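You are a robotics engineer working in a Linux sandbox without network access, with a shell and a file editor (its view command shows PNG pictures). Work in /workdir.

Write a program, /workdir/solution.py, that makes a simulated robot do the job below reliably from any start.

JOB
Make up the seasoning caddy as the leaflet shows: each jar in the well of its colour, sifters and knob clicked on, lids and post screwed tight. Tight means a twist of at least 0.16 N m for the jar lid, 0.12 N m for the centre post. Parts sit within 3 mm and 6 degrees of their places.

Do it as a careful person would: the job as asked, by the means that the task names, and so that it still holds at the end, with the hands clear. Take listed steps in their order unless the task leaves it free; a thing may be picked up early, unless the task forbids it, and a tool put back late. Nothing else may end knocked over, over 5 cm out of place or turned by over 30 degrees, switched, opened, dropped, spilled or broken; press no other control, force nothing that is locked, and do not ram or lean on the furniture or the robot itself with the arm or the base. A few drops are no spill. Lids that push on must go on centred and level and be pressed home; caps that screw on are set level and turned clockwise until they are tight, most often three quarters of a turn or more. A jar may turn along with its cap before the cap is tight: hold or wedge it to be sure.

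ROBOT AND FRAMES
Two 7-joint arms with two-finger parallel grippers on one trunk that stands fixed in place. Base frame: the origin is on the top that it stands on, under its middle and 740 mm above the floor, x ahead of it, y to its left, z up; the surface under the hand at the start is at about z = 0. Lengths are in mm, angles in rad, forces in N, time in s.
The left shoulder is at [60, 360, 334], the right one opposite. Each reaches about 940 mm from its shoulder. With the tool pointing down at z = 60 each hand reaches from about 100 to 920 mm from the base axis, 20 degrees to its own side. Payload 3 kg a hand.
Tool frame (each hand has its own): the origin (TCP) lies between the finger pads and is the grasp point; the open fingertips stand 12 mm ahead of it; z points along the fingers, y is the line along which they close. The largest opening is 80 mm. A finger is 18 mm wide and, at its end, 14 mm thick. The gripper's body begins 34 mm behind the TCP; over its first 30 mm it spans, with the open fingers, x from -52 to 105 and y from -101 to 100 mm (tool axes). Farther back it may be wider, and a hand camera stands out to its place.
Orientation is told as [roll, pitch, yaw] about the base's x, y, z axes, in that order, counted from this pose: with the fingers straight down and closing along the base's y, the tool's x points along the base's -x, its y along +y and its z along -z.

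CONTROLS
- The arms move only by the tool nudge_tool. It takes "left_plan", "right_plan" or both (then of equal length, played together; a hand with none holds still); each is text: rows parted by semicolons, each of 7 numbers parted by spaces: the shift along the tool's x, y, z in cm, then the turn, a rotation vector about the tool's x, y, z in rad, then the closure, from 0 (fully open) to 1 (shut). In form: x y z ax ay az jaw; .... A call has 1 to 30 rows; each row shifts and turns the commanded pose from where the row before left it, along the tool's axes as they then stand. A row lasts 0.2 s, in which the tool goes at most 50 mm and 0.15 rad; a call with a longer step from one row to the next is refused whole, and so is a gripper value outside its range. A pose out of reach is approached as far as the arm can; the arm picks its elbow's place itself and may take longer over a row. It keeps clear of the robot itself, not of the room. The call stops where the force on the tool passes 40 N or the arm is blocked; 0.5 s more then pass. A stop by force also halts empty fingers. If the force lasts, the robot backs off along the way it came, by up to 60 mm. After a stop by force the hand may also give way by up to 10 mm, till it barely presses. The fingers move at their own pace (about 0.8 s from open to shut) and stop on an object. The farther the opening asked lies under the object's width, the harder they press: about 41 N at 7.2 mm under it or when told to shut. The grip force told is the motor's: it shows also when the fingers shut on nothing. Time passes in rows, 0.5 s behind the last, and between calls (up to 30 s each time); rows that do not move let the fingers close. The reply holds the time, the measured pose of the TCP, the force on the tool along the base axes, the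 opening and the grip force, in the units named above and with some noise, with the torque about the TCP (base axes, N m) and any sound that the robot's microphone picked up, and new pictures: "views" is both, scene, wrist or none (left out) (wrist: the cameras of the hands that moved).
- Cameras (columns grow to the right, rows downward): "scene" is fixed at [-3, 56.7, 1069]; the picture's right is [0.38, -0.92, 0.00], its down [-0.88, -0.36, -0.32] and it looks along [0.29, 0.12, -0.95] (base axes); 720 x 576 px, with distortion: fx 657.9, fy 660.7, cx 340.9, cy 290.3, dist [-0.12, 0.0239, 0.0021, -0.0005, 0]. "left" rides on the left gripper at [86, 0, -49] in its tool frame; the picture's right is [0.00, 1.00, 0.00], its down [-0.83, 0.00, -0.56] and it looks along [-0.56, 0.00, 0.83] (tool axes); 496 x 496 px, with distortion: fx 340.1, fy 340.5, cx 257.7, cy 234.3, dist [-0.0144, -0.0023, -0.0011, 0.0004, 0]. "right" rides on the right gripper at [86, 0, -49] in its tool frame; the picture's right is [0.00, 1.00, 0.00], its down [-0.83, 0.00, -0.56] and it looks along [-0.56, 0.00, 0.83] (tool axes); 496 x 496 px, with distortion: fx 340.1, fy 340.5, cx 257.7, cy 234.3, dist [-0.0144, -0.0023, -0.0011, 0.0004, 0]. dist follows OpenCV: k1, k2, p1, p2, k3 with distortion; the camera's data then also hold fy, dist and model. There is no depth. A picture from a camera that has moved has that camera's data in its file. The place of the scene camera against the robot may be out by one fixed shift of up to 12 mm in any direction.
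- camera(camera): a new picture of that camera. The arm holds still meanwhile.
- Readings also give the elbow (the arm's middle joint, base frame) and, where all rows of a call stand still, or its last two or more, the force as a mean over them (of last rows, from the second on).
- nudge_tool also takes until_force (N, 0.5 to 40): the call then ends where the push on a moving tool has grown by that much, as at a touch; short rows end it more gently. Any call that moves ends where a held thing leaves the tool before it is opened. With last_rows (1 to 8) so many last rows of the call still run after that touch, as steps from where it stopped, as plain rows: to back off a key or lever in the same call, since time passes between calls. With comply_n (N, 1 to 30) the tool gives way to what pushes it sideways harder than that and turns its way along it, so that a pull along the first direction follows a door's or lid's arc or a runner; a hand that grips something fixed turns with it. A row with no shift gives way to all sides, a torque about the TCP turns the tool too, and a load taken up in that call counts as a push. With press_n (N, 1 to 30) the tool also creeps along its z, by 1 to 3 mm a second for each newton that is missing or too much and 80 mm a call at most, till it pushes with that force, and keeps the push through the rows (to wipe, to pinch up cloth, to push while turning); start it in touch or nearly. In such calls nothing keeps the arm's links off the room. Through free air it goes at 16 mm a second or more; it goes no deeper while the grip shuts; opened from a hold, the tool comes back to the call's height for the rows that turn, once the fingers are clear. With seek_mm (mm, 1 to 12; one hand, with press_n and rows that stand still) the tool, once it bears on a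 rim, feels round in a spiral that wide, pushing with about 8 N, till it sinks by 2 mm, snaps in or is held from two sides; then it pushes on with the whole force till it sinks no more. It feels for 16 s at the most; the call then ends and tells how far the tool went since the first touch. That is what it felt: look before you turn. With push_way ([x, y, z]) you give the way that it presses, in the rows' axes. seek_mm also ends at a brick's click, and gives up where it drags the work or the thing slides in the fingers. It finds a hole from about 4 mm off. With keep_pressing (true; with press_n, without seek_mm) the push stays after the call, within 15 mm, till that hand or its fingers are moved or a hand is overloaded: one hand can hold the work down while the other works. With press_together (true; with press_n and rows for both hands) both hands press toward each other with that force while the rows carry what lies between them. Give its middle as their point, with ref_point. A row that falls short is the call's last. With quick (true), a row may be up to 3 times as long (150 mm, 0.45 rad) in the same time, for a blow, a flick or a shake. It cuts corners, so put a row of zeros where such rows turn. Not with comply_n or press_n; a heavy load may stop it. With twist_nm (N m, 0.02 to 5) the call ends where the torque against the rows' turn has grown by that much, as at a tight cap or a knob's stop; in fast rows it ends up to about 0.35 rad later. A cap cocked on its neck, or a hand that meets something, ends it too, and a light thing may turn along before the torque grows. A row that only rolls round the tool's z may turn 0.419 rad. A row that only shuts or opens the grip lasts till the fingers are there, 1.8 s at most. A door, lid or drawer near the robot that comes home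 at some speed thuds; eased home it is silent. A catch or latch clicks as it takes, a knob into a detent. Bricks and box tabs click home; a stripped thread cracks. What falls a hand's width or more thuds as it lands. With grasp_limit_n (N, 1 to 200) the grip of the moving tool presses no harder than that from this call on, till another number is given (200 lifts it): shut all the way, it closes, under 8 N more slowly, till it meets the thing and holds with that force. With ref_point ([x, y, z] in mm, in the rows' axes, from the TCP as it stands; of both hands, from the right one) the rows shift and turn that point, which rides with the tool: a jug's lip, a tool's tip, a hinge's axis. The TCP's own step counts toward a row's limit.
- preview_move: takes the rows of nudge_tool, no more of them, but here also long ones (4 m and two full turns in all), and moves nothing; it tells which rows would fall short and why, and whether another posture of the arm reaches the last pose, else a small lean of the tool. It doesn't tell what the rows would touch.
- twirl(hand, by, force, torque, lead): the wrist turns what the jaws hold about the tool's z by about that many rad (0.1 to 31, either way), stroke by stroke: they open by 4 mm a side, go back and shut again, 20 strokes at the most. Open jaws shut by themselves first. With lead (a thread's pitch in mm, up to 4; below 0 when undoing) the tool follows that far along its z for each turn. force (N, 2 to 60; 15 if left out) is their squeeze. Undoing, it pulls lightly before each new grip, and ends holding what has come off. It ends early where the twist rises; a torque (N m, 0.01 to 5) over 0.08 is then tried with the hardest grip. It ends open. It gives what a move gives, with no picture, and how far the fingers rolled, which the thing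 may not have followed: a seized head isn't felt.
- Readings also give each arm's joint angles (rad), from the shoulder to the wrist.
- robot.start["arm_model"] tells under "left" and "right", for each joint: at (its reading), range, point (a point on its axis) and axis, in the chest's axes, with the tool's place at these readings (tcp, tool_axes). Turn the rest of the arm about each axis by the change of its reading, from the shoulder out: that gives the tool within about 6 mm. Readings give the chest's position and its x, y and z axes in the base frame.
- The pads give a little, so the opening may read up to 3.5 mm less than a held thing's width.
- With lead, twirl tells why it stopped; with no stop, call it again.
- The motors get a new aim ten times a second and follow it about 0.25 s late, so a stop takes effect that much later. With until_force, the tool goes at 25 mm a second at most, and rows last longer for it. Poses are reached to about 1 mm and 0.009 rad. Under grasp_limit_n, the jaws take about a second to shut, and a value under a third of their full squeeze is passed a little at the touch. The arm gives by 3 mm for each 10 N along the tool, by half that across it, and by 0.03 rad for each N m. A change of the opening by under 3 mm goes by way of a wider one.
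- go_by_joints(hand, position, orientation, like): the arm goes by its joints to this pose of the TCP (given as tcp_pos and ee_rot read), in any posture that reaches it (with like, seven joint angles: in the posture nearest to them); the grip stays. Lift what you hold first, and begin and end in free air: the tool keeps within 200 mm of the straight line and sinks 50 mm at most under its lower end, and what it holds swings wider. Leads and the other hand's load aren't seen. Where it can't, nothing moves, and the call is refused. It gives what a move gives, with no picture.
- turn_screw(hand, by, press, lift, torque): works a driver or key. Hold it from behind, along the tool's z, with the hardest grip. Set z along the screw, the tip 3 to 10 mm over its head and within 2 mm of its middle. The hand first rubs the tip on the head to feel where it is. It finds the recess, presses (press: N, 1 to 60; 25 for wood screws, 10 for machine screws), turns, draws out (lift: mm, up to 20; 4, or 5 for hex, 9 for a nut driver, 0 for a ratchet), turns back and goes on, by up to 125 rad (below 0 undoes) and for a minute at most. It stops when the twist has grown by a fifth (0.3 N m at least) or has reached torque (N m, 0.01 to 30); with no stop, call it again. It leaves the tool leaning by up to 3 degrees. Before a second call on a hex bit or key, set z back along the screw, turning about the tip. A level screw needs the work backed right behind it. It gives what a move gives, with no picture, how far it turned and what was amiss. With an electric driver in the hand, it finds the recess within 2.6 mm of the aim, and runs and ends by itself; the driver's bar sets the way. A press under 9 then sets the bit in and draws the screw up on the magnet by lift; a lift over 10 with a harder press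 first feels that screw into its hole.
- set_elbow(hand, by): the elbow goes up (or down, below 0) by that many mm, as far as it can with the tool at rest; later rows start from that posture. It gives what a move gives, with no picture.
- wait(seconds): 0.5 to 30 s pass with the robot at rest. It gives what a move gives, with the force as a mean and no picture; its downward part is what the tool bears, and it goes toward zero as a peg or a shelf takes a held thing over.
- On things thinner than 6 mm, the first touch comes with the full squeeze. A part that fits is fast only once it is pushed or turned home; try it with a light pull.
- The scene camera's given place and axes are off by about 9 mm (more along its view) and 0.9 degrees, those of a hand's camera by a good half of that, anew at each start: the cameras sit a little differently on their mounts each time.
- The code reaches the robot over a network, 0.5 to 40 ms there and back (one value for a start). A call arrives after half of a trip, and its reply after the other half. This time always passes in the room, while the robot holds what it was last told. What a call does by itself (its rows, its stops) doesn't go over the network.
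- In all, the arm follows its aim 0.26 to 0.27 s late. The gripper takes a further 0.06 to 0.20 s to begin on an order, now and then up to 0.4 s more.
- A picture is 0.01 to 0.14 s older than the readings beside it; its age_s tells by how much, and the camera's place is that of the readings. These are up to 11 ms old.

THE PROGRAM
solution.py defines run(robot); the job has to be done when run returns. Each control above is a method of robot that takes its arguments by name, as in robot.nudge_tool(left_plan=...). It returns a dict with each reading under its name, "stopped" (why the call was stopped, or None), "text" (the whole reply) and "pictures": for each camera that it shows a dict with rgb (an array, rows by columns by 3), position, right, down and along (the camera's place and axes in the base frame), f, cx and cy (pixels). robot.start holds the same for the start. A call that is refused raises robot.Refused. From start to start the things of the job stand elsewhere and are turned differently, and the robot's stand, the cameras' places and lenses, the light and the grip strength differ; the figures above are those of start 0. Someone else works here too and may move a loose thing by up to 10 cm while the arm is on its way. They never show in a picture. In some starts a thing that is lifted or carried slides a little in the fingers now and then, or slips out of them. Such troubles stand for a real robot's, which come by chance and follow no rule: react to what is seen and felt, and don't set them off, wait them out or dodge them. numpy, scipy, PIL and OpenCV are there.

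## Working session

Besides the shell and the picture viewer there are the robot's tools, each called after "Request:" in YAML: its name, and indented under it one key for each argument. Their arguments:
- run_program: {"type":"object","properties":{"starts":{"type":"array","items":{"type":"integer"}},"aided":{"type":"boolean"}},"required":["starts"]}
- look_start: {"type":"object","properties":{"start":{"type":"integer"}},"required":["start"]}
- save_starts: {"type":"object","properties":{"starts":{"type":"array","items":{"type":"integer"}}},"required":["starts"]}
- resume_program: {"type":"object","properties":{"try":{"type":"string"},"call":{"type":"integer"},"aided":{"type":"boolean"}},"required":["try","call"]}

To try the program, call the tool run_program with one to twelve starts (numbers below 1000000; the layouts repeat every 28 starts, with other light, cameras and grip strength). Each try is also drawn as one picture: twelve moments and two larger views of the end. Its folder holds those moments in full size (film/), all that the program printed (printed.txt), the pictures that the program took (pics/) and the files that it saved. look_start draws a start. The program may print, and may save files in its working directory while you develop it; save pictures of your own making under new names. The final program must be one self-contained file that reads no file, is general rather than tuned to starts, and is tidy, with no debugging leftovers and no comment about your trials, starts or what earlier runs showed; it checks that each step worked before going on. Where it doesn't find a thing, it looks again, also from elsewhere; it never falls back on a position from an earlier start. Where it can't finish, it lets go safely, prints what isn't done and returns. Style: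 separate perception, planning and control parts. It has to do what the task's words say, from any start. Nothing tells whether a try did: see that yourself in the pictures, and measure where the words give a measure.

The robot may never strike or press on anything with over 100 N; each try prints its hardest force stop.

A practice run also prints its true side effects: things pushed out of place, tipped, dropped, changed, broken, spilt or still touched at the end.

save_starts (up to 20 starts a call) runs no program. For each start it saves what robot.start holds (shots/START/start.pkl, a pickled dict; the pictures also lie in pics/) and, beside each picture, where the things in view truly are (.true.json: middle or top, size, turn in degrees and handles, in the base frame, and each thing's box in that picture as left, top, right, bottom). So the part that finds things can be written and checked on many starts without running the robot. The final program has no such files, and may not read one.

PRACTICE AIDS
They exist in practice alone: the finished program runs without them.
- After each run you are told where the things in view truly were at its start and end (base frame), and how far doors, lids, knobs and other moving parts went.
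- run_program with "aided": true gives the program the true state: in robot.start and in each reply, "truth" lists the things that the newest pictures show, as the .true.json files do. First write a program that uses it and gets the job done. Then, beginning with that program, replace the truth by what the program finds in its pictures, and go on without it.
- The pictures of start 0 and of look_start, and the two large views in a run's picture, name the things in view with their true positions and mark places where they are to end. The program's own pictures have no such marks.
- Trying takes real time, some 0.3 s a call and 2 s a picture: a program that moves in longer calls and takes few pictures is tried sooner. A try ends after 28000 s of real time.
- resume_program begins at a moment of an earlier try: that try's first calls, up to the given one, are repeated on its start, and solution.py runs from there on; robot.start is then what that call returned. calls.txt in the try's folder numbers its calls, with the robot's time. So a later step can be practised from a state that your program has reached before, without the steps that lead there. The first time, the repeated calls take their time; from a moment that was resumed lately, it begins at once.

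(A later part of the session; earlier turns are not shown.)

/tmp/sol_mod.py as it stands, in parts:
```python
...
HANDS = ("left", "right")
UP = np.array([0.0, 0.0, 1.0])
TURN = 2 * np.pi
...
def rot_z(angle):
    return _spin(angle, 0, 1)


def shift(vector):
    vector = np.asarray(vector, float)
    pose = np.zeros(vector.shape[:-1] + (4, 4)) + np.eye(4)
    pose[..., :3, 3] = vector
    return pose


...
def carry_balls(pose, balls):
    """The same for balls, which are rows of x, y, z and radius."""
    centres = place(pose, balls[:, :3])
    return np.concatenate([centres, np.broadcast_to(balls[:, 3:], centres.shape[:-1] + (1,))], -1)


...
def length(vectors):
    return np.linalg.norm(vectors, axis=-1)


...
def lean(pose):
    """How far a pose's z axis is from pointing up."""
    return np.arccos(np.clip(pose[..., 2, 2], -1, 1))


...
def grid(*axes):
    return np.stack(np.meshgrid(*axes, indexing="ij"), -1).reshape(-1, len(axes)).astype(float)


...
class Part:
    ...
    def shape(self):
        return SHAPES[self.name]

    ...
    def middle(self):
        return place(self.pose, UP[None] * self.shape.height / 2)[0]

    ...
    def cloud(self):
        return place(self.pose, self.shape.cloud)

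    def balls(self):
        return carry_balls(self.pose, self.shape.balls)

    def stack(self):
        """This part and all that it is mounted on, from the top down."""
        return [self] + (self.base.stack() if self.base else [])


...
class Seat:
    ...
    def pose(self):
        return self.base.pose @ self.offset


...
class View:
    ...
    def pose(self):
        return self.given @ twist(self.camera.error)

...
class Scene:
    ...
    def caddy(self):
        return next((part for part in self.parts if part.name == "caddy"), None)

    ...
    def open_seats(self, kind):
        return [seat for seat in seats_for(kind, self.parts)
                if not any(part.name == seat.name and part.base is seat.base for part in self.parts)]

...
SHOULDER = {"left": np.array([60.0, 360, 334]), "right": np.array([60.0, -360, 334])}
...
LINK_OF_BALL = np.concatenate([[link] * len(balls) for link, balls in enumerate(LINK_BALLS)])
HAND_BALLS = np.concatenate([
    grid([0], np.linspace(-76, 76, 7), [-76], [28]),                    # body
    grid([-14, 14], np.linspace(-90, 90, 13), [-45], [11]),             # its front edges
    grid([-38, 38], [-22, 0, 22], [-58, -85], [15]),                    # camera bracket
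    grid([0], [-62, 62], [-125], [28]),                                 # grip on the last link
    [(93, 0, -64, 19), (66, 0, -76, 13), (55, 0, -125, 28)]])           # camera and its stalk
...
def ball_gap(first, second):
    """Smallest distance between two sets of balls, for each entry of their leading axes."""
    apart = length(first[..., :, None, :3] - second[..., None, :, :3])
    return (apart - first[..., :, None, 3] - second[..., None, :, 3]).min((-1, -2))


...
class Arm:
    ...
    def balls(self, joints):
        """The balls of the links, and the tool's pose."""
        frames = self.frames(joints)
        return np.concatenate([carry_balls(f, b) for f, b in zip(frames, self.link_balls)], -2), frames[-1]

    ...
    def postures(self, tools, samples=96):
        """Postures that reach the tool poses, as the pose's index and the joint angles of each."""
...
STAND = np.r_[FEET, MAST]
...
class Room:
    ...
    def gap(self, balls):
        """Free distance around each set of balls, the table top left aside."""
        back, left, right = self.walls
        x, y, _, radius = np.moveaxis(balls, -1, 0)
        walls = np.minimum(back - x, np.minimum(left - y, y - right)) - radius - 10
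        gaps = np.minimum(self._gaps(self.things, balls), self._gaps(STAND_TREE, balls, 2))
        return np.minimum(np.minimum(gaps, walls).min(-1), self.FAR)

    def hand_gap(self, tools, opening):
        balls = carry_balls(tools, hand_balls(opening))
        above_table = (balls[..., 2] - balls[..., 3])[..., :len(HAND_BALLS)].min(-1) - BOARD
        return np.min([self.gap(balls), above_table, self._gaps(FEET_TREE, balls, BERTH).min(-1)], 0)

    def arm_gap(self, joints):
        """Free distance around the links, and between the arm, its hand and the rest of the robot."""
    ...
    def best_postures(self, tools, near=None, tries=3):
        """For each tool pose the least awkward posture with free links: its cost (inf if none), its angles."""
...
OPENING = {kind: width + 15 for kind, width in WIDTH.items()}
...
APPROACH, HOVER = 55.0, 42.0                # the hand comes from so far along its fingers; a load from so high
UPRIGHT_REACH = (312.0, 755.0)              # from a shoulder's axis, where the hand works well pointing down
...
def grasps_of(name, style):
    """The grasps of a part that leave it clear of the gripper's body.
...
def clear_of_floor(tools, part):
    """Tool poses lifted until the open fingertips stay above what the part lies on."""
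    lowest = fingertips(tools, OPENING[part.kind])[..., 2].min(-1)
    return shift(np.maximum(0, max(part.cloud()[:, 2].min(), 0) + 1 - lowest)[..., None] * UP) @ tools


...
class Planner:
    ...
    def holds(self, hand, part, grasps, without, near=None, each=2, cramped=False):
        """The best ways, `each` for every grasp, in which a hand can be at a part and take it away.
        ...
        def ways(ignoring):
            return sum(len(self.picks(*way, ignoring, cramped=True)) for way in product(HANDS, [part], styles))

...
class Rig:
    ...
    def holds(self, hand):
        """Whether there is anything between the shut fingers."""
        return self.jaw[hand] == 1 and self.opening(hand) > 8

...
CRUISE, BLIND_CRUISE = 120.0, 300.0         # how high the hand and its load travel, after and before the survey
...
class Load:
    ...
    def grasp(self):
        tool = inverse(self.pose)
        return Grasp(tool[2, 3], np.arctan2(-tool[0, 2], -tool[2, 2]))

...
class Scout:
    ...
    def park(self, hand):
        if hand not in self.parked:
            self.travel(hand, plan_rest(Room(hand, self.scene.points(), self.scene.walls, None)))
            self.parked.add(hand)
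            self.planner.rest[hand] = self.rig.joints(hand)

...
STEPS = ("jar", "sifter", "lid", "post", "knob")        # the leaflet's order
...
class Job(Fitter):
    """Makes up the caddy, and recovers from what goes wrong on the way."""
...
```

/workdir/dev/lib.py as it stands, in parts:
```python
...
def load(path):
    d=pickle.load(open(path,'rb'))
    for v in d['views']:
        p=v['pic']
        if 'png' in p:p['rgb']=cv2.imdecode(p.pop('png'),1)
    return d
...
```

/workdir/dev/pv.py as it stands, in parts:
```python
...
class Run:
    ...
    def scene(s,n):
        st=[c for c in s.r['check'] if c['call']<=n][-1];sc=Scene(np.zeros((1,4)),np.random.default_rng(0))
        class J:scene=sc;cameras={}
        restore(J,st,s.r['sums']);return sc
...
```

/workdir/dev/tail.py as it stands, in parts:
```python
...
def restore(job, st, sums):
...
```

```bash
sleep 300; cat /tmp/n1.txt; echo; cat /tmp/o1.txt /tmp/o2.txt; cat /tmp/dryA.txt
```

```text
== 0 cpu 73 med 0.6  red jar [ 1. -2. -5.] 90:90 | knob [-8681.   819.    15.] 0:0
== 1 cpu 63 med 0.6  knob [ 1. -0.  0.] 16:25
== 15 cpu 80 med 0.5  red jar [ 1. -2. -8.] 0:0
== 18 cpu 109 med 0.5  knob [-0.  1. -1.] 16:0 | lid [ 0.  0. -0.] 9:17
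== 19 cpu 73 med 0.6  knob [-8873.   133.    15.] 0:0 | lid [ 0. -0. -0.] 10:19
== 8 cpu 70 med 0.4  
== 21 cpu 72 med 0.7  knob [ 1. -1.  1.] 4:18 | sifter [ 0. -1. -4.] 0:15
== 27 cpu 56 med 0.5  knob [-8639.   596.    23.] 0:0
== 11 cpu 86 med 0.5  sifter [-0.  0. -3.] 5:20
== 13 cpu 53 med 0.5  post [-8677.   260.    77.] 0:0 | knob [-8633.   120.    24.] 5:0
== 24 cpu 51 med 0.5  post [-8508.   559.    69.] 0:0 | knob [-8639.   502.    23.] 0:0
== 6 cpu 81 med 0.5 {'yellow jar': 1, 'green jar': 1} knob [ 0. -0. -1.] 11:0

== 0 cpu 96 med 0.6  red jar [ 1. -2. -5.] 90:90 | knob [-8681.   819.    15.] 0:0
== 1 cpu 81 med 0.6  knob [ 1. -0.  0.] 12:25
== 2 cpu 112 med 0.7  
== 3 cpu 86 med 0.6  post [-8874.   748.    69.] 0:0 | knob [-8693.   593.    23.] 0:0
== 4 cpu 54 med 0.5  
== 5 cpu 87 med 0.4  
== 6 cpu 103 med 0.5 {'yellow jar': 1, 'green jar': 1} knob [ 0. -0. -1.] 11:0
== 7 cpu 88 med 0.4  knob [ 1. -2.  2.] 3:0 | lid [ 0.  0. -0.] 15:20
== 8 cpu 71 med 0.4  
== 9 cpu 56 med 0.4  knob [-8573.   556.    19.] 11:0
== 10 cpu 62 med 0.4  
== 11 cpu 84 med 0.5  sifter [-1.  0. -3.] 5:20
== 12 cpu 83 med 0.4  
== 13 cpu 59 med 0.5  post [-8677.   260.    77.] 0:0 | knob [-8634.   119.    23.] 17:0
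== 14 cpu 78 med 0.3  knob [-8632.   710.    23.] 0:0
== 15 cpu 107 med 0.5  red jar [ 1. -2. -8.] 0:0
== 16 cpu 60 med 0.4  
== 17 cpu 71 med 0.4  
== 18 cpu 109 med 0.5  knob [-0.  1. -1.] 16:0 | lid [ 0.  0. -0.] 9:17
== 19 cpu 89 med 0.6  knob [-8873.   133.    15.] 0:0 | lid [ 0. -0. -0.] 10:19
== 20 cpu 69 med 0.4  knob [-8893.   218.    15.] 0:0
== 21 cpu 80 med 0.6  knob [ 1. -0.  2.] 9:18
== 22 cpu 69 med 0.5  
== 23 cpu 75 med 0.6  knob [-8731.   675.    20.] 26:0
== 24 cpu 58 med 0.5  post [-8508.   559.    69.] 0:0 | knob [-8639.   502.    23.] 0:0
== 25 cpu 81 med 0.8  green jar [ 2. -4.  0.] 0:0 | post [-8691.   630.    77.] 0:0 | knob [-8924.   592.    15.] 0:0 | lid [ 0.  0. -2.] 11:19
== 26 cpu 64 med 0.6  knob [-8816.   616.    15.] 0:0
== 27 cpu 67 med 0.5  knob [-8639.   596.    23.] 0:0
Setback: no jar can be brought to its place
Setback: no jar can be brought to its place
Setback: no jar can be brought to its place
the jar step was given up
== 6 green:r34>34(table)[6] blue:r17>0(table)[13] blue:l33>57(table)[9] | sim 195 calls 96 cpu 54
Not fitted: 1 x purple jar, 1 x post, 1 x knob, 5 x lid, 5 x sifter
Setback: no jar can be brought to its place
Setback: no jar can be brought to its place
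Setback: no jar can be brought to its place
the jar step was given up
== 11 red:l26>26(table)[8] | sim 119 calls 63 cpu 35
Not fitted: 1 x yellow jar, 1 x post, 1 x knob, 5 x lid, 5 x sifter
Setback: no lid can be brought to its place
Setback: no lid can be brought to its place
Setback: no lid can be brought to its place
the lid step was given up
== 13 red:l52>52(table)[11] green*:r26>43(table)[11] blue:l44>46(table)[6] sifter:r11>11(table)[3] sifter:r23>23(table)[5] lid:l23>23(table)[7] | sim 664 calls 325 cpu 109
Not fitted: 1 x post, 1 x knob, 1 x lid
Setback: no jar can be brought to its place
Setback: no jar can be brought to its place
Setback: no jar can be brought to its place
the jar step was given up
== 24 yellow:l27>34(table)[6] | sim 126 calls 68 cpu 19
Not fitted: 1 x red jar, 1 x post, 1 x knob, 5 x lid, 5 x sifter
Setback: no sifter can be brought to its place
Setback: no sifter can be brought to its place
Setback: no sifter can be brought to its place
the sifter step was given up
== 0 green:l0>0(table)[5] green:l44>46(table)[6] CADDY l 0mm 40deg red:l44>46(table)[8] CADDY r 0mm 143deg CADDY r 0mm -0deg | sim 392 calls 205 cpu 78
Not fitted: 1 x post, 1 x knob, 5 x lid, 1 x sifter
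Setback: no sifter can be brought to its place
Setback: no sifter can be brought to its place
Setback: no sifter can be brought to its place
the sifter step was given up
== 22 CADDY l 64mm 6deg CADDY l 0mm 69deg CADDY l 0mm 0deg | sim 281 calls 152 cpu 47
Not fitted: 1 x post, 1 x knob, 5 x lid, 1 x sifter
== 12 yellow:l57>57(table)[10] green:l57>57(table)[10] sifter:l11>11(table)[4] sifter:l23>23(table)[6] lid:l11>11(table)[5] | sim 925 calls 461 cpu 87
The caddy is made up.
Setback: no sifter can be brought to its place
Setback: no sifter can be brought to its place
Setback: no sifter can be brought to its place
the sifter step was given up
== 26 red:l21>69(table)[9] sifter:l23>23(table)[5] | sim 286 calls 148 cpu 117
Not fitted: 1 x post, 1 x knob, 5 x lid, 1 x sifter
Setback: no lid can be brought to its place
Setback: no lid can be brought to its place
Setback: no lid can be brought to its place
the lid step was given up
== 4 CADDY l 51mm 143deg sifter:l46>46(table)[10] CADDY l 0mm 143deg sifter:r11>11(table)[5] sifter:l6>11(table)[4] CADDY l 0mm -143deg lid:r23>23(table)[6] lid:l11>11(table)[3] CADDY l 0mm -23deg | sim 725 calls 359 cpu 96
Not fitted: 1 x post, 1 x knob, 1 x lid
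```

```bash
cd /workdir; export OMP_NUM_THREADS=1 OPENBLAS_NUM_THREADS=1; python - <<'EOF'
import pickle,glob,numpy as np
np.set_printoptions(precision=2,suppress=True,linewidth=200)
for tag in ('old','new'):
    F=[f for n in (0,1,15,18,19,8,21,27,11,13,24,6) for f in pickle.load(open(f'/tmp/fits_{tag}_{n}.pkl','rb'))]
    print(tag)
    for k in ('jar','sifter','lid','post','knob'):
        t=np.sort([v for kk,v,e in F if kk==k and e<8]);f=np.sort([v for kk,v,e in F if kk==k and 30<e<5000])[::-1]
        print(' ',k,len(t),'true low',t[:6],'med',np.round(np.median(t),2),'| false high',f[:6])
EOF
```

```text
old
  jar 72 true low [-0.05  0.08  0.11  0.16  0.19  0.21] med 0.41 | false high [0.33 0.33 0.3  0.28 0.27 0.26]
  sifter 60 true low [0.44 0.48 0.5  0.51 0.54 0.59] med 0.72 | false high [0.41 0.27 0.23 0.21 0.2  0.17]
  lid 60 true low [0.39 0.43 0.46 0.49 0.53 0.53] med 0.64 | false high [0.32 0.27 0.26 0.24 0.06 0.05]
  post 10 true low [0.61 0.62 0.63 0.64 0.66 0.67] med 0.66 | false high [-0.06 -0.07 -0.28 -0.29 -0.32]
  knob 7 true low [0.47 0.48 0.54 0.6  0.63 0.66] med 0.6 | false high [0.27 0.2  0.2  0.19 0.07 0.07]
new
  jar 71 true low [-0.12  0.07  0.11  0.19  0.2   0.21] med 0.4 | false high [0.35 0.34 0.31 0.3  0.3  0.25]
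  sifter 60 true low [0.44 0.48 0.5  0.54 0.55 0.57] med 0.73 | false high [ 0.26  0.19  0.09  0.06  0.05 -0.03]
  lid 60 true low [0.39 0.41 0.45 0.46 0.5  0.52] med 0.65 | false high [ 0.3   0.25  0.22  0.12  0.05 -0.  ]
  post 10 true low [0.59 0.61 0.62 0.62 0.66 0.66] med 0.66 | false high [-0.12 -0.13 -0.23 -0.24 -0.25 -0.35]
  knob 7 true low [0.45 0.5  0.5  0.6  0.63 0.66] med 0.6 | false high [ 0.14  0.12  0.05  0.04 -0.07]
```

```bash
cd /workdir; cat dev/why.py dev/rec.py dev/lib.py dev/re.py; ls dev; ls shots | head -40; ls runs
```

```text
from dev.dry import *
def top(scene,out=None,sc=0.55):
    im=np.full((int(950*sc),int(1900*sc),3),255,np.uint8);y0=scene.caddy.pose[1,3]
    def px(p):return np.int32(np.c_[(y0+750-p[:,1])*sc,(800-p[:,0])*sc])
    def dots(P,c,r=1):
        for u in px(P):cv2.circle(im,tuple(map(int,u)),r,c,-1)
    dots(scene.table.cells[scene.floor.ravel()>0],(230,230,200),3);dots(scene.leaflets,(170,170,170));dots(scene.clutter,(0,140,255),2);dots(STAND[STAND[:,2]<141],(90,90,90))
    C=dict(red=(0,0,255),yellow=(0,200,220),green=(0,160,0),purple=(200,0,160),blue=(255,60,0),lid=(0,0,0),sifter=(200,150,150),post=(30,60,120),knob=(30,60,120),caddy=(120,170,220))
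    for p in scene.parts:dots(p.cloud(),C[p.name.split()[0]])
    for h in HANDS:
        for r in UPRIGHT_REACH:cv2.circle(im,tuple(map(int,px(SHOULDER[h][None])[0])),int(r*sc),(200,220,200))
    b,l,r=scene.walls;cv2.polylines(im,[px(np.array([[b,-1200],[b,l],[-100,l]]))],False,(0,0,0))
    if out:cv2.imwrite(out,im)
    return im
def why(job,part,tilts=WIDE_TILTS,by_foot=False):
    pl=job.planner;print(part.name,part.middle.round(),'lean',np.degrees(lean(part.pose)).round(),'axis',part.pose[:3,2],'radii',[round(length(part.middle[:2]-SHOULDER[h][:2])) for h in HANDS])
    grasps=grasps_of(part.name,tilts,by_foot)
    for hand in HANDS:
        room,opening,count=pl.room(hand,[part]),OPENING[part.kind],4 if part.shape.square else 24
        level_y=0 if part.shape.square else np.arctan2(part.pose[2,1],part.pose[2,0])
        poses=np.repeat(part.pose@rot_z(level_y+np.arange(count)*TURN/count),len(grasps),0);indices=np.tile(np.arange(len(grasps)),count)
        tools=clear_of_floor(poses@grasps[indices],part);lift=tools[:,2,3]-(poses@grasps[indices])[:,2,3]
        gaps=room.hand_gap(tools[:,None]@shift(-UP*np.linspace(0,APPROACH,4)[:,None]),opening).min(1)
        a=(lift<(4.5 if part.kind=='sifter' else 8))&(tools[:,2,2]<-.4);b=a&(gaps>1.5)
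        ik=np.zeros(len(tools),bool);ik[room.arm.postures(tools)[0]]=True
        c,_=room.best_postures(tools)
        hs=pl.picks(hand,part,grasps)
        print('  ',hand,'n',len(tools),'down',a.sum(),'gap',b.sum(),'maxgap',gaps[a].max().round(1) if a.any() else None,'ik',(a&ik).sum(),(b&ik).sum(),'free',(a&np.isfinite(c)).sum(),(b&np.isfinite(c)).sum(),'holds',[round(tilts[h.grasp_index],1) for h in hs])
if __name__=='__main__':
    L.PATIENCE=1
    for n in map(int,sys.argv[1:]):
        job=dry(n);top(job.scene,f'/tmp/top{n}.png')
        kind=next((k for k in STEPS if job.scene.open_seats(k)),None)
        for p in job.scene.parts:
            if p.kind==kind and not p.base:
                why(job,p)
                if not p.stands and kind in('jar','post'):why(job,p,ACROSS_TILTS)
        for s in job.scene.open_seats(kind) if kind else[]:print('  seat',s.name,[len(job.planner.seat_holds(h,s)) for h in HANDS])
from dev.p0 import *
def rec(folder):return pickle.load(open(f'/workdir/runs/{folder}/rec.pkl','rb'))
def truth0(r):
    T=[]
    for rep in [r['start']]+[x[2] for x in r['rec'] if x[2]]:
        for t in rep.get('truth',[]):
            if t['name'] in NAME and not any(u['name']==t['name'] and length(np.array(u['centre'])-t['centre'])<5 for u in T):T.append(t)
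    return T
def restore(job,st,sums):
    s=job.scene
    s.parts=[Part(n,p) for n,p,_ in st['parts']]
    for p,(_,_,b) in zip(s.parts,st['parts']):p.base=None if b is None else s.parts[b]
    s.leaflets,s.clutter,s.walls,s.near_walls=st['leaflets'],st['clutter'],st['walls'],st['near_walls']
    s.table.sums=sums;s.floor=s.table.heights()
    for h,c in job.cameras.items():c.mount,c.error,c.cast=st['cams'][h]
if __name__=='__main__':
  for f in sys.argv[1:]:
    r=rec(f.split('/')[-1]);T=truth0(r);out=[]
    for n,pose,_ in r['check'][0]['parts']:
        p=Part(n,pose);c=[t for t in T if NAME[t['name']]==n]
        if not c:out.append(n+' untold');continue
        t=min(c,key=lambda t:length(p.middle-t['centre']));e=p.middle-t['centre']
        if length(e)>2.5 or abs(np.degrees(lean(pose))-t['tilt'])>3:out.append(f"{n} {e.round(0)} {np.degrees(lean(pose)):.0f}:{t['tilt']}")
    print(f,' | '.join(out))
import sys,glob,pickle,os,time,json
_src=''.join(open(f).read() for f in sorted(glob.glob('/workdir/src/s*.py')))
open('/tmp/sol_mod.py','w').write(_src)
exec(compile(_src,'/tmp/sol_mod.py','exec'))
np.set_printoptions(precision=2,suppress=True,linewidth=170)
def load(path):
    d=pickle.load(open(path,'rb'))
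    for v in d['views']:
        p=v['pic']
        if 'png' in p:p['rgb']=cv2.imdecode(p.pop('png'),1)
    return d
def sheet(ims,out,cols=4,sc=1.0,labels=None):
    ims=[cv2.resize(np.ascontiguousarray(i[...,::-1]),None,fx=sc,fy=sc,interpolation=cv2.INTER_AREA if sc<1 else cv2.INTER_CUBIC) for i in ims]
    H=max(i.shape[0] for i in ims);W=max(i.shape[1] for i in ims);rows=(len(ims)+cols-1)//cols
    M=np.zeros((rows*H,cols*W,3),np.uint8)
    for k,i in enumerate(ims):
        if labels:cv2.putText(i,str(labels[k]),(4,14),0,0.45,(0,255,255),1)
        M[k//cols*H:k//cols*H+i.shape[0],k%cols*W:k%cols*W+i.shape[1]]=i
    cv2.imwrite(out,M,[1,90])
# restore a real run's state at an advance into the dry harness
from dev.dry import *
def at(folder,call):
    r=rec(folder);st=[c for c in r['check'] if c['call']<=call][-1]
    start=pickle.load(open('/workdir/shots/0/start.pkl','rb'));R=Fake(start)
    R.q={h:np.array(st['joints'][h]) for h in HANDS};R.op={h:60. for h in HANDS};R.start={**start,**R.reply()}
    patch()
    job=Job(R);restore(job,st,r['sums']);job.cruise=CRUISE;job.parked=set(st['parked']);job.planner.rest=dict(st['rest'])
    co=job.carry_out
    def carry(m):R.kind=m.part.kind;print('MOVE',m.part.name,m.pick.hand,round(m.cost,1),len(m.puts));co(m)
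    job.carry_out=carry
    return job
S.pkl
__pycache__
bench.py
c1.py
cal19.pkl
cf.py
cfg.py
collect.py
colours.pkl
ctl0.py
dry.py
ed.py
hooks.py
j1.py
k0.py
kin.py
l0.py
leaf.jpg
lib.py
m.jpg
m1.py
m2.jpg
mont.py
p0.py
p1.py
p2.py
p3.py
p4.py
p5.py
p6.py
p7.py
p8.py
p9.py
pp.sh
pv.py
q1.py
q2.py
q3.py
q4.py
q5.py
q6.py
re.py
rec.py
scenes.pkl
scenes.py
sheet.py
sheet0.jpg
sheet1.jpg
sheet2.jpg
sheet3.jpg
sheet4.jpg
sheet5.jpg
sheet6.jpg
t1.py
t2.py
t3.py
t4.py
t5.py
tail.py
v0.py
v1.py
why.py
x1.py
x2.py
x3.py
0
1
10
11
12
13
14
15
16
17
18
19
2
20
21
22
23
24
25
26
27
3
4
5
6
7
8
9
004_start0
005_start15
006_start19
007_start19
008_start1
008_start2
008_start3
008_start4
008_start5
008_start6
009_start17
009_start19
009_start20
009_start3
010_start1
010_start17
010_start19
010_start9
011_start0
011_start10
011_start6
011_start7
012_start11
012_start13
012_start18
012_start21
012_start22
012_start27
012_start3
012_start8
013_start1
013_start12
013_start14
013_start15
013_start16
013_start17
013_start19
013_start2
013_start20
013_start4
013_start5
013_start9
014_start23
014_start24
014_start25
014_start26
015_start12
015_start9
016_start12
016_start9
017_start9
018_start9
019_start9
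020_start9
021_start9
022_start1
022_start9
```

```bash
cd /workdir; cat > dev/why.py <<'EOF'
from dev.dry import *
def top(scene,out=None,sc=0.55):
    im=np.full((int(950*sc),int(1900*sc),3),255,np.uint8);y0=scene.caddy.pose[1,3]
    def px(p):return np.int32(np.c_[(y0+950-p[:,1])*sc,(800-p[:,0])*sc])
    def dots(P,c,r=1):
        for u in px(P):cv2.circle(im,tuple(map(int,u)),r,c,-1)
    dots(scene.table.cells[scene.floor.ravel()>0],(230,230,200),3);dots(scene.leaflets,(170,170,170));dots(scene.clutter,(0,140,255),2);dots(STAND[STAND[:,2]<141],(90,90,90))
    C=dict(red=(0,0,255),yellow=(0,200,220),green=(0,160,0),purple=(200,0,160),blue=(255,60,0),lid=(0,0,0),sifter=(200,150,150),post=(30,60,120),knob=(30,60,120),caddy=(120,170,220))
    for p in scene.parts:dots(p.cloud(),C[p.name.split()[0]])
    for h in HANDS:
        for r in UPRIGHT_REACH:cv2.circle(im,tuple(map(int,px(SHOULDER[h][None])[0])),int(r*sc),(200,220,200))
    b,l,r=scene.walls;cv2.polylines(im,[px(np.array([[b,-1200],[b,l],[-100,l]]))],False,(0,0,0))
    if out:cv2.imwrite(out,im)
    return im
def arm_parts(room,joints):
    links,tool=room.arm.balls(joints)
    hand=carry_balls(tool,np.r_[HAND_BALLS[::2],HAND_BALLS[-3:-2],[(0,40,0,12),(0,-40,0,12)]])
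    column=links[...,LINK_OF_BALL<=1,:];moving,outer=links[...,LINK_OF_BALL>=2,:],links[...,LINK_OF_BALL>=4,:]
    return dict(things=room.gap(moving),table=(moving[...,2]-moving[...,3]).min(-1),outcol=ball_gap(outer,column),handcol=ball_gap(hand,column),
      handarm=ball_gap(hand,links[...,(LINK_OF_BALL>=2)&(LINK_OF_BALL<=4),:]),other=ball_gap(np.concatenate([moving,hand],-2),room.other))
def why(job,part,style,without=None,cramped=False):
    pl=job.planner;print(part.name,style,part.middle.round(),'lean',np.degrees(lean(part.pose)).round(),'axis',part.pose[:3,2],'radii',[round(length(part.middle[:2]-SHOULDER[h][:2])) for h in HANDS])
    grasps=grasps_of(part.name,style);without=without or [part]
    for hand in HANDS:
        room,opening=pl.room(hand,without),OPENING[part.kind]
        if part.shape.square:ways=grid(np.arange(4)*TURN/4,[0,.3,-.3] if cramped else [0],range(len(grasps)))
        else:ways=grid(np.arctan2(part.pose[2,1],part.pose[2,0])+np.arange(24)*TURN/24,[0],range(len(grasps)))
        exact=part.pose@rot_z(ways[:,0]+ways[:,1])@np.array([g.tool for g in grasps])[ways[:,2].astype(int)]
        tools=clear_of_floor(exact,part);lift=(tools-exact)[:,2,3]
        gaps=room.hand_gap(tools[:,None]@shift(-UP*np.linspace(0,APPROACH,4)[:,None]),opening).min(1)
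        a=(lift<(4.5 if part.kind=='sifter' else 8))&(tools[:,2,2]<-.35);b=a&(gaps>1.5)
        idx,q=room.arm.postures(tools);ik=np.zeros(len(tools),bool);ik[idx]=True
        c,_=room.best_postures(tools)
        hs=pl.holds(hand,part,grasps,without,cramped=cramped)
        print('  ',hand,'n',len(tools),'down',a.sum(),'gap',b.sum(),'maxgap(ik)',gaps[a&ik].max().round(1) if (a&ik).any() else None,'ik',(a&ik).sum(),(b&ik).sum(),'free',(a&np.isfinite(c)).sum(),(b&np.isfinite(c)).sum(),'holds',[round(h.grasp.tilt,1) for h in hs])
        sel=b[idx]
        if sel.any() and not (b&np.isfinite(c)).any():
            g=room.arm_gap(q[sel]);i=g.argmax();print('      best arm gap',g[i].round(),{k:int(v) for k,v in arm_parts(room,q[sel][i]).items()},q[sel][i])
def save(job,n):
    s=job.scene
    pickle.dump(dict(parts=[(p.name,p.pose,s.parts.index(p.base) if p.base else None) for p in s.parts],leaflets=s.leaflets,clutter=s.clutter,walls=s.walls,near_walls=s.near_walls,
      cams={h:(c.mount,c.error,c.cast) for h,c in job.cameras.items()}),open(f'/tmp/stuck{n}.pkl','wb'))
def stuck(n):
    start=pickle.load(open(f'/workdir/shots/{n}/start.pkl','rb'));R=Fake(start);patch()
    job=Job(R);restore(job,pickle.load(open(f'/tmp/stuck{n}.pkl','rb')),SC[n][1]);job.cruise=CRUISE;job.park('left');job.park('right');return job
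def explain(job):
    kind=next((k for k in STEPS if job.scene.open_seats(k)),None)
    for p in job.scene.parts:
        if p.kind==kind and not p.base:
            why(job,p,'wide');why(job,p,'low',cramped=True)
            if not p.stands and kind in('jar','post'):why(job,p,'across',cramped=True)
    for s in job.scene.open_seats(kind) if kind else[]:
        print('SEAT',end=' ');why(job,Part(s.name,s.pose),'fitting',s.base.stack())
if __name__=='__main__':
    L.PATIENCE=0
    for n in map(int,sys.argv[1:]):
        job=dry(n,False);top(job.scene,f'/tmp/top{n}.png');save(job,n);explain(job)
EOF
export OMP_NUM_THREADS=1 OPENBLAS_NUM_THREADS=1; python -m dev.why 6 11 13 24 > /tmp/wA.txt 2>&1 & python -m dev.why 0 22 26 4 > /tmp/wB.txt 2>&1; wait; cat /tmp/wA.txt /tmp/wB.txt
```

```text
Setback: no jar can be brought to its place
the jar step was given up
== 6 green:r34>34(table)[6] blue:r17>0(table)[13] blue:l33>57(table)[9] | sim 195 calls 96 cpu 49
Not fitted: 1 x purple jar, 1 x post, 1 x knob, 5 x lid, 5 x sifter
purple jar wide [99.  1. 48.] lean 0.0 axis [ 0. -0.  1.] radii [361, 363]
   left n 44 down 44 gap 0 maxgap(ik) -5.8 ik 28 0 free 17 0 holds []
   right n 44 down 44 gap 0 maxgap(ik) -5.8 ik 36 0 free 21 0 holds []
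purple jar low [99.  1. 48.] lean 0.0 axis [ 0. -0.  1.] radii [361, 363]
   left n 204 down 204 gap 0 maxgap(ik) -1.2 ik 145 0 free 72 0 holds []
   right n 204 down 204 gap 0 maxgap(ik) -1.2 ik 148 0 free 81 0 holds []
SEAT purple jar fitting [368. -46.  57.] lean 0.0 axis [0. 0. 1.] radii [510, 440]
   left n 20 down 20 gap 18 maxgap(ik) 25.6 ik 18 16 free 18 16 holds [np.float64(0.0), np.float64(0.0), np.float64(0.2), np.float64(-0.2), np.float64(0.2), np.float64(-0.2), np.float64(-0.4), np.float64(0.4), np.float64(0.4), np.float64(-0.4)]
   right n 20 down 20 gap 18 maxgap(ik) 25.6 ik 18 18 free 18 18 holds [np.float64(0.0), np.float64(0.0), np.float64(0.2), np.float64(-0.2), np.float64(0.2), np.float64(-0.2), np.float64(-0.4), np.float64(0.4), np.float64(0.4), np.float64(-0.4)]
Setback: no jar can be brought to its place
the jar step was given up
== 11 red:l26>26(table)[8] | sim 119 calls 63 cpu 36
Not fitted: 1 x yellow jar, 1 x post, 1 x knob, 5 x lid, 5 x sifter
yellow jar wide [200. 423.  22.] lean 90.0 axis [-0.31  0.95 -0.  ] radii [154, 796]
   left n 44 down 8 gap 0 maxgap(ik) -51.0 ik 6 0 free 0 0 holds []
   right n 44 down 8 gap 0 maxgap(ik) None ik 0 0 free 0 0 holds []
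yellow jar low [200. 423.  22.] lean 90.0 axis [-0.31  0.95 -0.  ] radii [154, 796]
   left n 204 down 36 gap 0 maxgap(ik) -30.5 ik 21 0 free 0 0 holds []
   right n 204 down 36 gap 0 maxgap(ik) None ik 0 0 free 0 0 holds []
yellow jar across [200. 423.  22.] lean 90.0 axis [-0.31  0.95 -0.  ] radii [154, 796]
   left n 192 down 48 gap 0 maxgap(ik) -41.3 ik 8 0 free 0 0 holds []
   right n 192 down 48 gap 0 maxgap(ik) -27.0 ik 16 0 free 0 0 holds []
SEAT yellow jar fitting [ 301. -160.   57.] lean 0.0 axis [0. 0. 1.] radii [573, 313]
   left n 20 down 20 gap 18 maxgap(ik) 25.6 ik 20 18 free 20 18 holds [np.float64(0.0), np.float64(0.0), np.float64(0.2), np.float64(0.2), np.float64(-0.2), np.float64(-0.2), np.float64(0.4), np.float64(-0.4), np.float64(0.4), np.float64(-0.4)]
   right n 20 down 20 gap 18 maxgap(ik) 25.6 ik 16 14 free 16 14 holds [np.float64(0.0), np.float64(0.0), np.float64(-0.2), np.float64(0.2), np.float64(0.4), np.float64(-0.4)]
Setback: no lid can be brought to its place
the lid step was given up
== 13 red:l52>52(table)[11] green*:r26>43(table)[11] blue:l44>46(table)[6] sifter:r11>11(table)[3] sifter:r23>23(table)[5] lid:l23>23(table)[7] | sim 664 calls 325 cpu 103
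Not fitted: 1 x post, 1 x knob, 1 x lid
lid wide [ 186. -409.   13.] lean 13.0 axis [-0.22 -0.01  0.98] radii [779, 135]
   left n 264 down 262 gap 4 maxgap(ik) 0.5 ik 142 0 free 3 0 holds []
   right n 264 down 262 gap 4 maxgap(ik) 1.8 ik 43 2 free 24 2 holds [np.float64(1.0), np.float64(1.0)]
lid low [ 186. -409.   13.] lean 13.0 axis [-0.22 -0.01  0.98] radii [779, 135]
   left n 408 down 376 gap 4 maxgap(ik) 0.5 ik 189 0 free 7 0 holds []
   right n 408 down 376 gap 4 maxgap(ik) 4.4 ik 83 2 free 57 2 holds [np.float64(1.0), np.float64(1.0)]
SEAT lid fitting [ 288. -109.   98.] lean 0.0 axis [0. 0. 1.] radii [521, 339]
   left n 24 down 24 gap 24 maxgap(ik) 36.6 ik 24 24 free 24 24 holds [0.0, 0.0]
   right n 24 down 24 gap 24 maxgap(ik) 36.6 ik 24 24 free 24 24 holds [0.0, 0.0]
Setback: no jar can be brought to its place
the jar step was given up
== 24 yellow:l27>34(table)[6] | sim 126 calls 68 cpu 27
Not fitted: 1 x red jar, 1 x post, 1 x knob, 5 x lid, 5 x sifter
red jar wide [126. 497.  22.] lean 90.0 axis [-0.94  0.33  0.  ] radii [152, 860]
   left n 44 down 8 gap 0 maxgap(ik) -44.0 ik 4 0 free 4 0 holds []
   right n 44 down 8 gap 0 maxgap(ik) None ik 0 0 free 0 0 holds []
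red jar low [126. 497.  22.] lean 90.0 axis [-0.94  0.33  0.  ] radii [152, 860]
   left n 204 down 36 gap 0 maxgap(ik) -30.6 ik 18 0 free 16 0 holds []
   right n 204 down 36 gap 0 maxgap(ik) None ik 0 0 free 0 0 holds []
red jar across [126. 497.  22.] lean 90.0 axis [-0.94  0.33  0.  ] radii [152, 860]
   left n 192 down 48 gap 0 maxgap(ik) -32.3 ik 4 0 free 4 0 holds []
   right n 192 down 48 gap 0 maxgap(ik) -46.4 ik 2 0 free 0 0 holds []
SEAT red jar fitting [238. 210.  57.] lean 0.0 axis [0. 0. 1.] radii [232, 597]
   left n 20 down 20 gap 18 maxgap(ik) 3.4 ik 4 2 free 4 2 holds []
   right n 20 down 20 gap 18 maxgap(ik) 25.6 ik 20 18 free 14 12 holds [np.float64(0.0), np.float64(0.0), np.float64(-0.2), np.float64(0.2), np.float64(-0.2), np.float64(0.2), np.float64(-0.4), np.float64(0.4)]
Setback: no sifter can be brought to its place
the sifter step was given up
== 0 green:l0>0(table)[5] green:l44>46(table)[6] CADDY l 0mm 40deg red:l44>46(table)[8] CADDY r 0mm 143deg CADDY r 0mm -0deg | sim 392 calls 205 cpu 93
Not fitted: 1 x post, 1 x knob, 5 x lid, 1 x sifter
sifter wide [134.  93.   4.] lean 0.0 axis [0. 0. 1.] radii [277, 459]
   left n 264 down 264 gap 75 maxgap(ik) 29.0 ik 143 24 free 69 22 holds [np.float64(0.2), np.float64(-0.2), np.float64(0.4), np.float64(0.2), np.float64(0.4), np.float64(-0.2), np.float64(-0.4), np.float64(-0.4), np.float64(0.6), np.float64(0.6), np.float64(0.8)]
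   right n 264 down 264 gap 75 maxgap(ik) 30.4 ik 205 74 free 109 58 holds [np.float64(-0.2), np.float64(-0.2), np.float64(0.2), np.float64(0.2), np.float64(0.4), np.float64(0.4), np.float64(0.0), np.float64(0.0), np.float64(-0.4), np.float64(-0.4), np.float64(0.6), np.float64(0.6), np.float64(0.8)]
sifter low [134.  93.   4.] lean 0.0 axis [0. 0. 1.] radii [277, 459]
   left n 408 down 408 gap 97 maxgap(ik) 26.2 ik 238 32 free 98 30 holds [np.float64(0.3), np.float64(0.3), np.float64(0.4), np.float64(-0.3), np.float64(0.4), np.float64(0.2), np.float64(-0.2), np.float64(0.2), np.float64(-0.2), np.float64(0.6), np.float64(0.6), np.float64(-0.4), np.float64(-0.3), np.float64(0.8), np.float64(0.8)]
   right n 408 down 408 gap 97 maxgap(ik) 28.4 ik 310 95 free 152 82 holds [np.float64(0.2), np.float64(-0.2), np.float64(0.2), np.float64(-0.2), np.float64(-0.3), np.float64(-0.3), np.float64(0.3), np.float64(0.3), np.float64(0.0), np.float64(0.4), np.float64(0.0), np.float64(0.4), np.float64(0.6), np.float64(0.6), np.float64(-0.4), np.float64(-0.4)]
SEAT sifter fitting [237. 256. 103.] lean 0.0 axis [0. 0. 1.] radii [205, 641]
   left n 24 down 24 gap 23 maxgap(ik) None ik 0 0 free 0 0 holds []
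   right n 24 down 24 gap 23 maxgap(ik) 40.2 ik 24 23 free 0 0 holds []
      best arm gap -11.0 {'things': 45, 'table': 199, 'outcol': 209, 'handcol': 455, 'handarm': 16, 'other': -10} [ 0.27  1.24  1.31  1.77 -1.28  1.26 -1.63]
Setback: no sifter can be brought to its place
the sifter step was given up
== 22 CADDY l 64mm 6deg CADDY l 0mm 69deg CADDY l 0mm 0deg | sim 281 calls 152 cpu 46
Not fitted: 1 x post, 1 x knob, 5 x lid, 1 x sifter
sifter wide [212. 247.  12.] lean 0.0 axis [ 0. -0.  1.] radii [189, 626]
   left n 264 down 264 gap 54 maxgap(ik) 21.6 ik 92 21 free 68 18 holds [np.float64(0.6), np.float64(0.6), np.float64(0.8), np.float64(0.8)]
   right n 264 down 264 gap 54 maxgap(ik) 24.5 ik 218 51 free 71 35 holds [np.float64(-0.2), np.float64(-0.2), np.float64(0.2), np.float64(0.4), np.float64(0.4), np.float64(-0.4), np.float64(0.2), np.float64(-0.4), np.float64(0.6), np.float64(0.6), np.float64(0.8)]
sifter low [212. 247.  12.] lean 0.0 axis [ 0. -0.  1.] radii [189, 626]
   left n 408 down 408 gap 75 maxgap(ik) 18.3 ik 173 29 free 84 23 holds [np.float64(0.4), np.float64(0.4), np.float64(0.6), np.float64(0.6), np.float64(0.8), np.float64(0.8), np.float64(0.9)]
   right n 408 down 408 gap 75 maxgap(ik) 26.7 ik 310 69 free 96 47 holds [np.float64(-0.2), np.float64(-0.2), np.float64(0.2), np.float64(0.3), np.float64(0.3), np.float64(-0.3), np.float64(-0.3), np.float64(0.4), np.float64(0.4), np.float64(0.2), np.float64(-0.4), np.float64(-0.4), np.float64(0.6), np.float64(0.6), np.float64(0.8)]
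SEAT sifter fitting [292. 358. 103.] lean 0.0 axis [0. 0. 1.] radii [232, 755]
   left n 24 down 24 gap 24 maxgap(ik) None ik 0 0 free 0 0 holds []
   right n 24 down 24 gap 24 maxgap(ik) 40.2 ik 24 24 free 0 0 holds []
      best arm gap -27.0 {'things': 45, 'table': 200, 'outcol': 233, 'handcol': 534, 'handarm': 68, 'other': -26} [ 0.59  1.39  1.29  1.16 -1.29  1.39 -3.43]
Setback: no sifter can be brought to its place
the sifter step was given up
== 26 red:l21>69(table)[9] sifter:l23>23(table)[5] | sim 286 calls 148 cpu 123
Not fitted: 1 x post, 1 x knob, 5 x lid, 1 x sifter
sifter wide [107. -10.   4.] lean 0.0 axis [-0. -0.  1.] radii [373, 353]
   left n 264 down 264 gap 0 maxgap(ik) -1.1 ik 182 0 free 47 0 holds []
   right n 264 down 264 gap 0 maxgap(ik) -0.6 ik 178 0 free 34 0 holds []
sifter low [107. -10.   4.] lean 0.0 axis [-0. -0.  1.] radii [373, 353]
   left n 408 down 408 gap 0 maxgap(ik) -1.2 ik 286 0 free 66 0 holds []
   right n 408 down 408 gap 0 maxgap(ik) -1.2 ik 279 0 free 53 0 holds []
SEAT sifter fitting [238. 110. 103.] lean 0.0 axis [0. 0. 1.] radii [307, 503]
   left n 24 down 24 gap 24 maxgap(ik) 40.2 ik 24 24 free 24 24 holds [0.0, 0.0]
   right n 24 down 24 gap 24 maxgap(ik) 40.2 ik 24 24 free 24 24 holds [0.0, 0.0]
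Setback: no lid can be brought to its place
the lid step was given up
== 4 CADDY l 51mm 143deg sifter:l46>46(table)[10] CADDY l 0mm 143deg sifter:r11>11(table)[5] sifter:l6>11(table)[4] CADDY l 0mm -143deg lid:r23>23(table)[6] lid:l11>11(table)[3] CADDY l 0mm -23deg | sim 725 calls 359 cpu 145
Not fitted: 1 x post, 1 x knob, 1 x lid
lid wide [-27. 223.  10.] lean 0.0 axis [0. 0. 1.] radii [162, 590]
   left n 264 down 264 gap 3 maxgap(ik) 3.8 ik 75 1 free 49 0 holds []
      best arm gap -16.0 {'things': 4, 'table': 62, 'outcol': 52, 'handcol': 67, 'handarm': 29, 'other': 284} [ 0.11  1.67  1.09  2.72 -1.36  1.88  1.1 ]
   right n 264 down 264 gap 3 maxgap(ik) 5.1 ik 215 1 free 13 0 holds []
      best arm gap -23.0 {'things': -2, 'table': 92, 'outcol': 186, 'handcol': 425, 'handarm': 57, 'other': 42} [ 1.58  0.67  0.04  2.06 -1.39  0.15  1.68]
lid low [-27. 223.  10.] lean 0.0 axis [0. 0. 1.] radii [162, 590]
   left n 408 down 408 gap 4 maxgap(ik) 4.8 ik 149 3 free 67 0 holds []
      best arm gap -13.0 {'things': 7, 'table': 67, 'outcol': 89, 'handcol': 62, 'handarm': 69, 'other': 198} [1.86 0.29 0.15 2.89 0.11 0.71 0.06]
   right n 408 down 408 gap 4 maxgap(ik) 4.8 ik 310 1 free 20 0 holds []
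      best arm gap -3.0 {'things': 17, 'table': 96, 'outcol': 187, 'handcol': 425, 'handarm': 30, 'other': 33} [ 2.65  0.97 -0.79  2.05  1.37  0.4  -0.41]
SEAT lid fitting [315. 548.  99.] lean 0.0 axis [0. 0. 1.] radii [317, 943]
   left n 24 down 24 gap 24 maxgap(ik) 36.6 ik 24 24 free 24 24 holds [0.0, 0.0]
   right n 24 down 24 gap 24 maxgap(ik) None ik 0 0 free 0 0 holds []
```

```bash
cd /workdir; python - <<'EOF'
import cv2,numpy as np
ims=[]
for n in (6,11,13,24,0,22,26,4):
    im=cv2.imread(f'/tmp/top{n}.png')[:, 100:900];cv2.putText(im,str(n),(10,30),0,1,(0,0,255),2);ims.append(im)
M=np.vstack([np.hstack(ims[i:i+2]) for i in range(0,8,2)])
cv2.imwrite('/tmp/tops.png',M);print(M.shape)
EOF
```

```text
(2088, 1600, 3)
```

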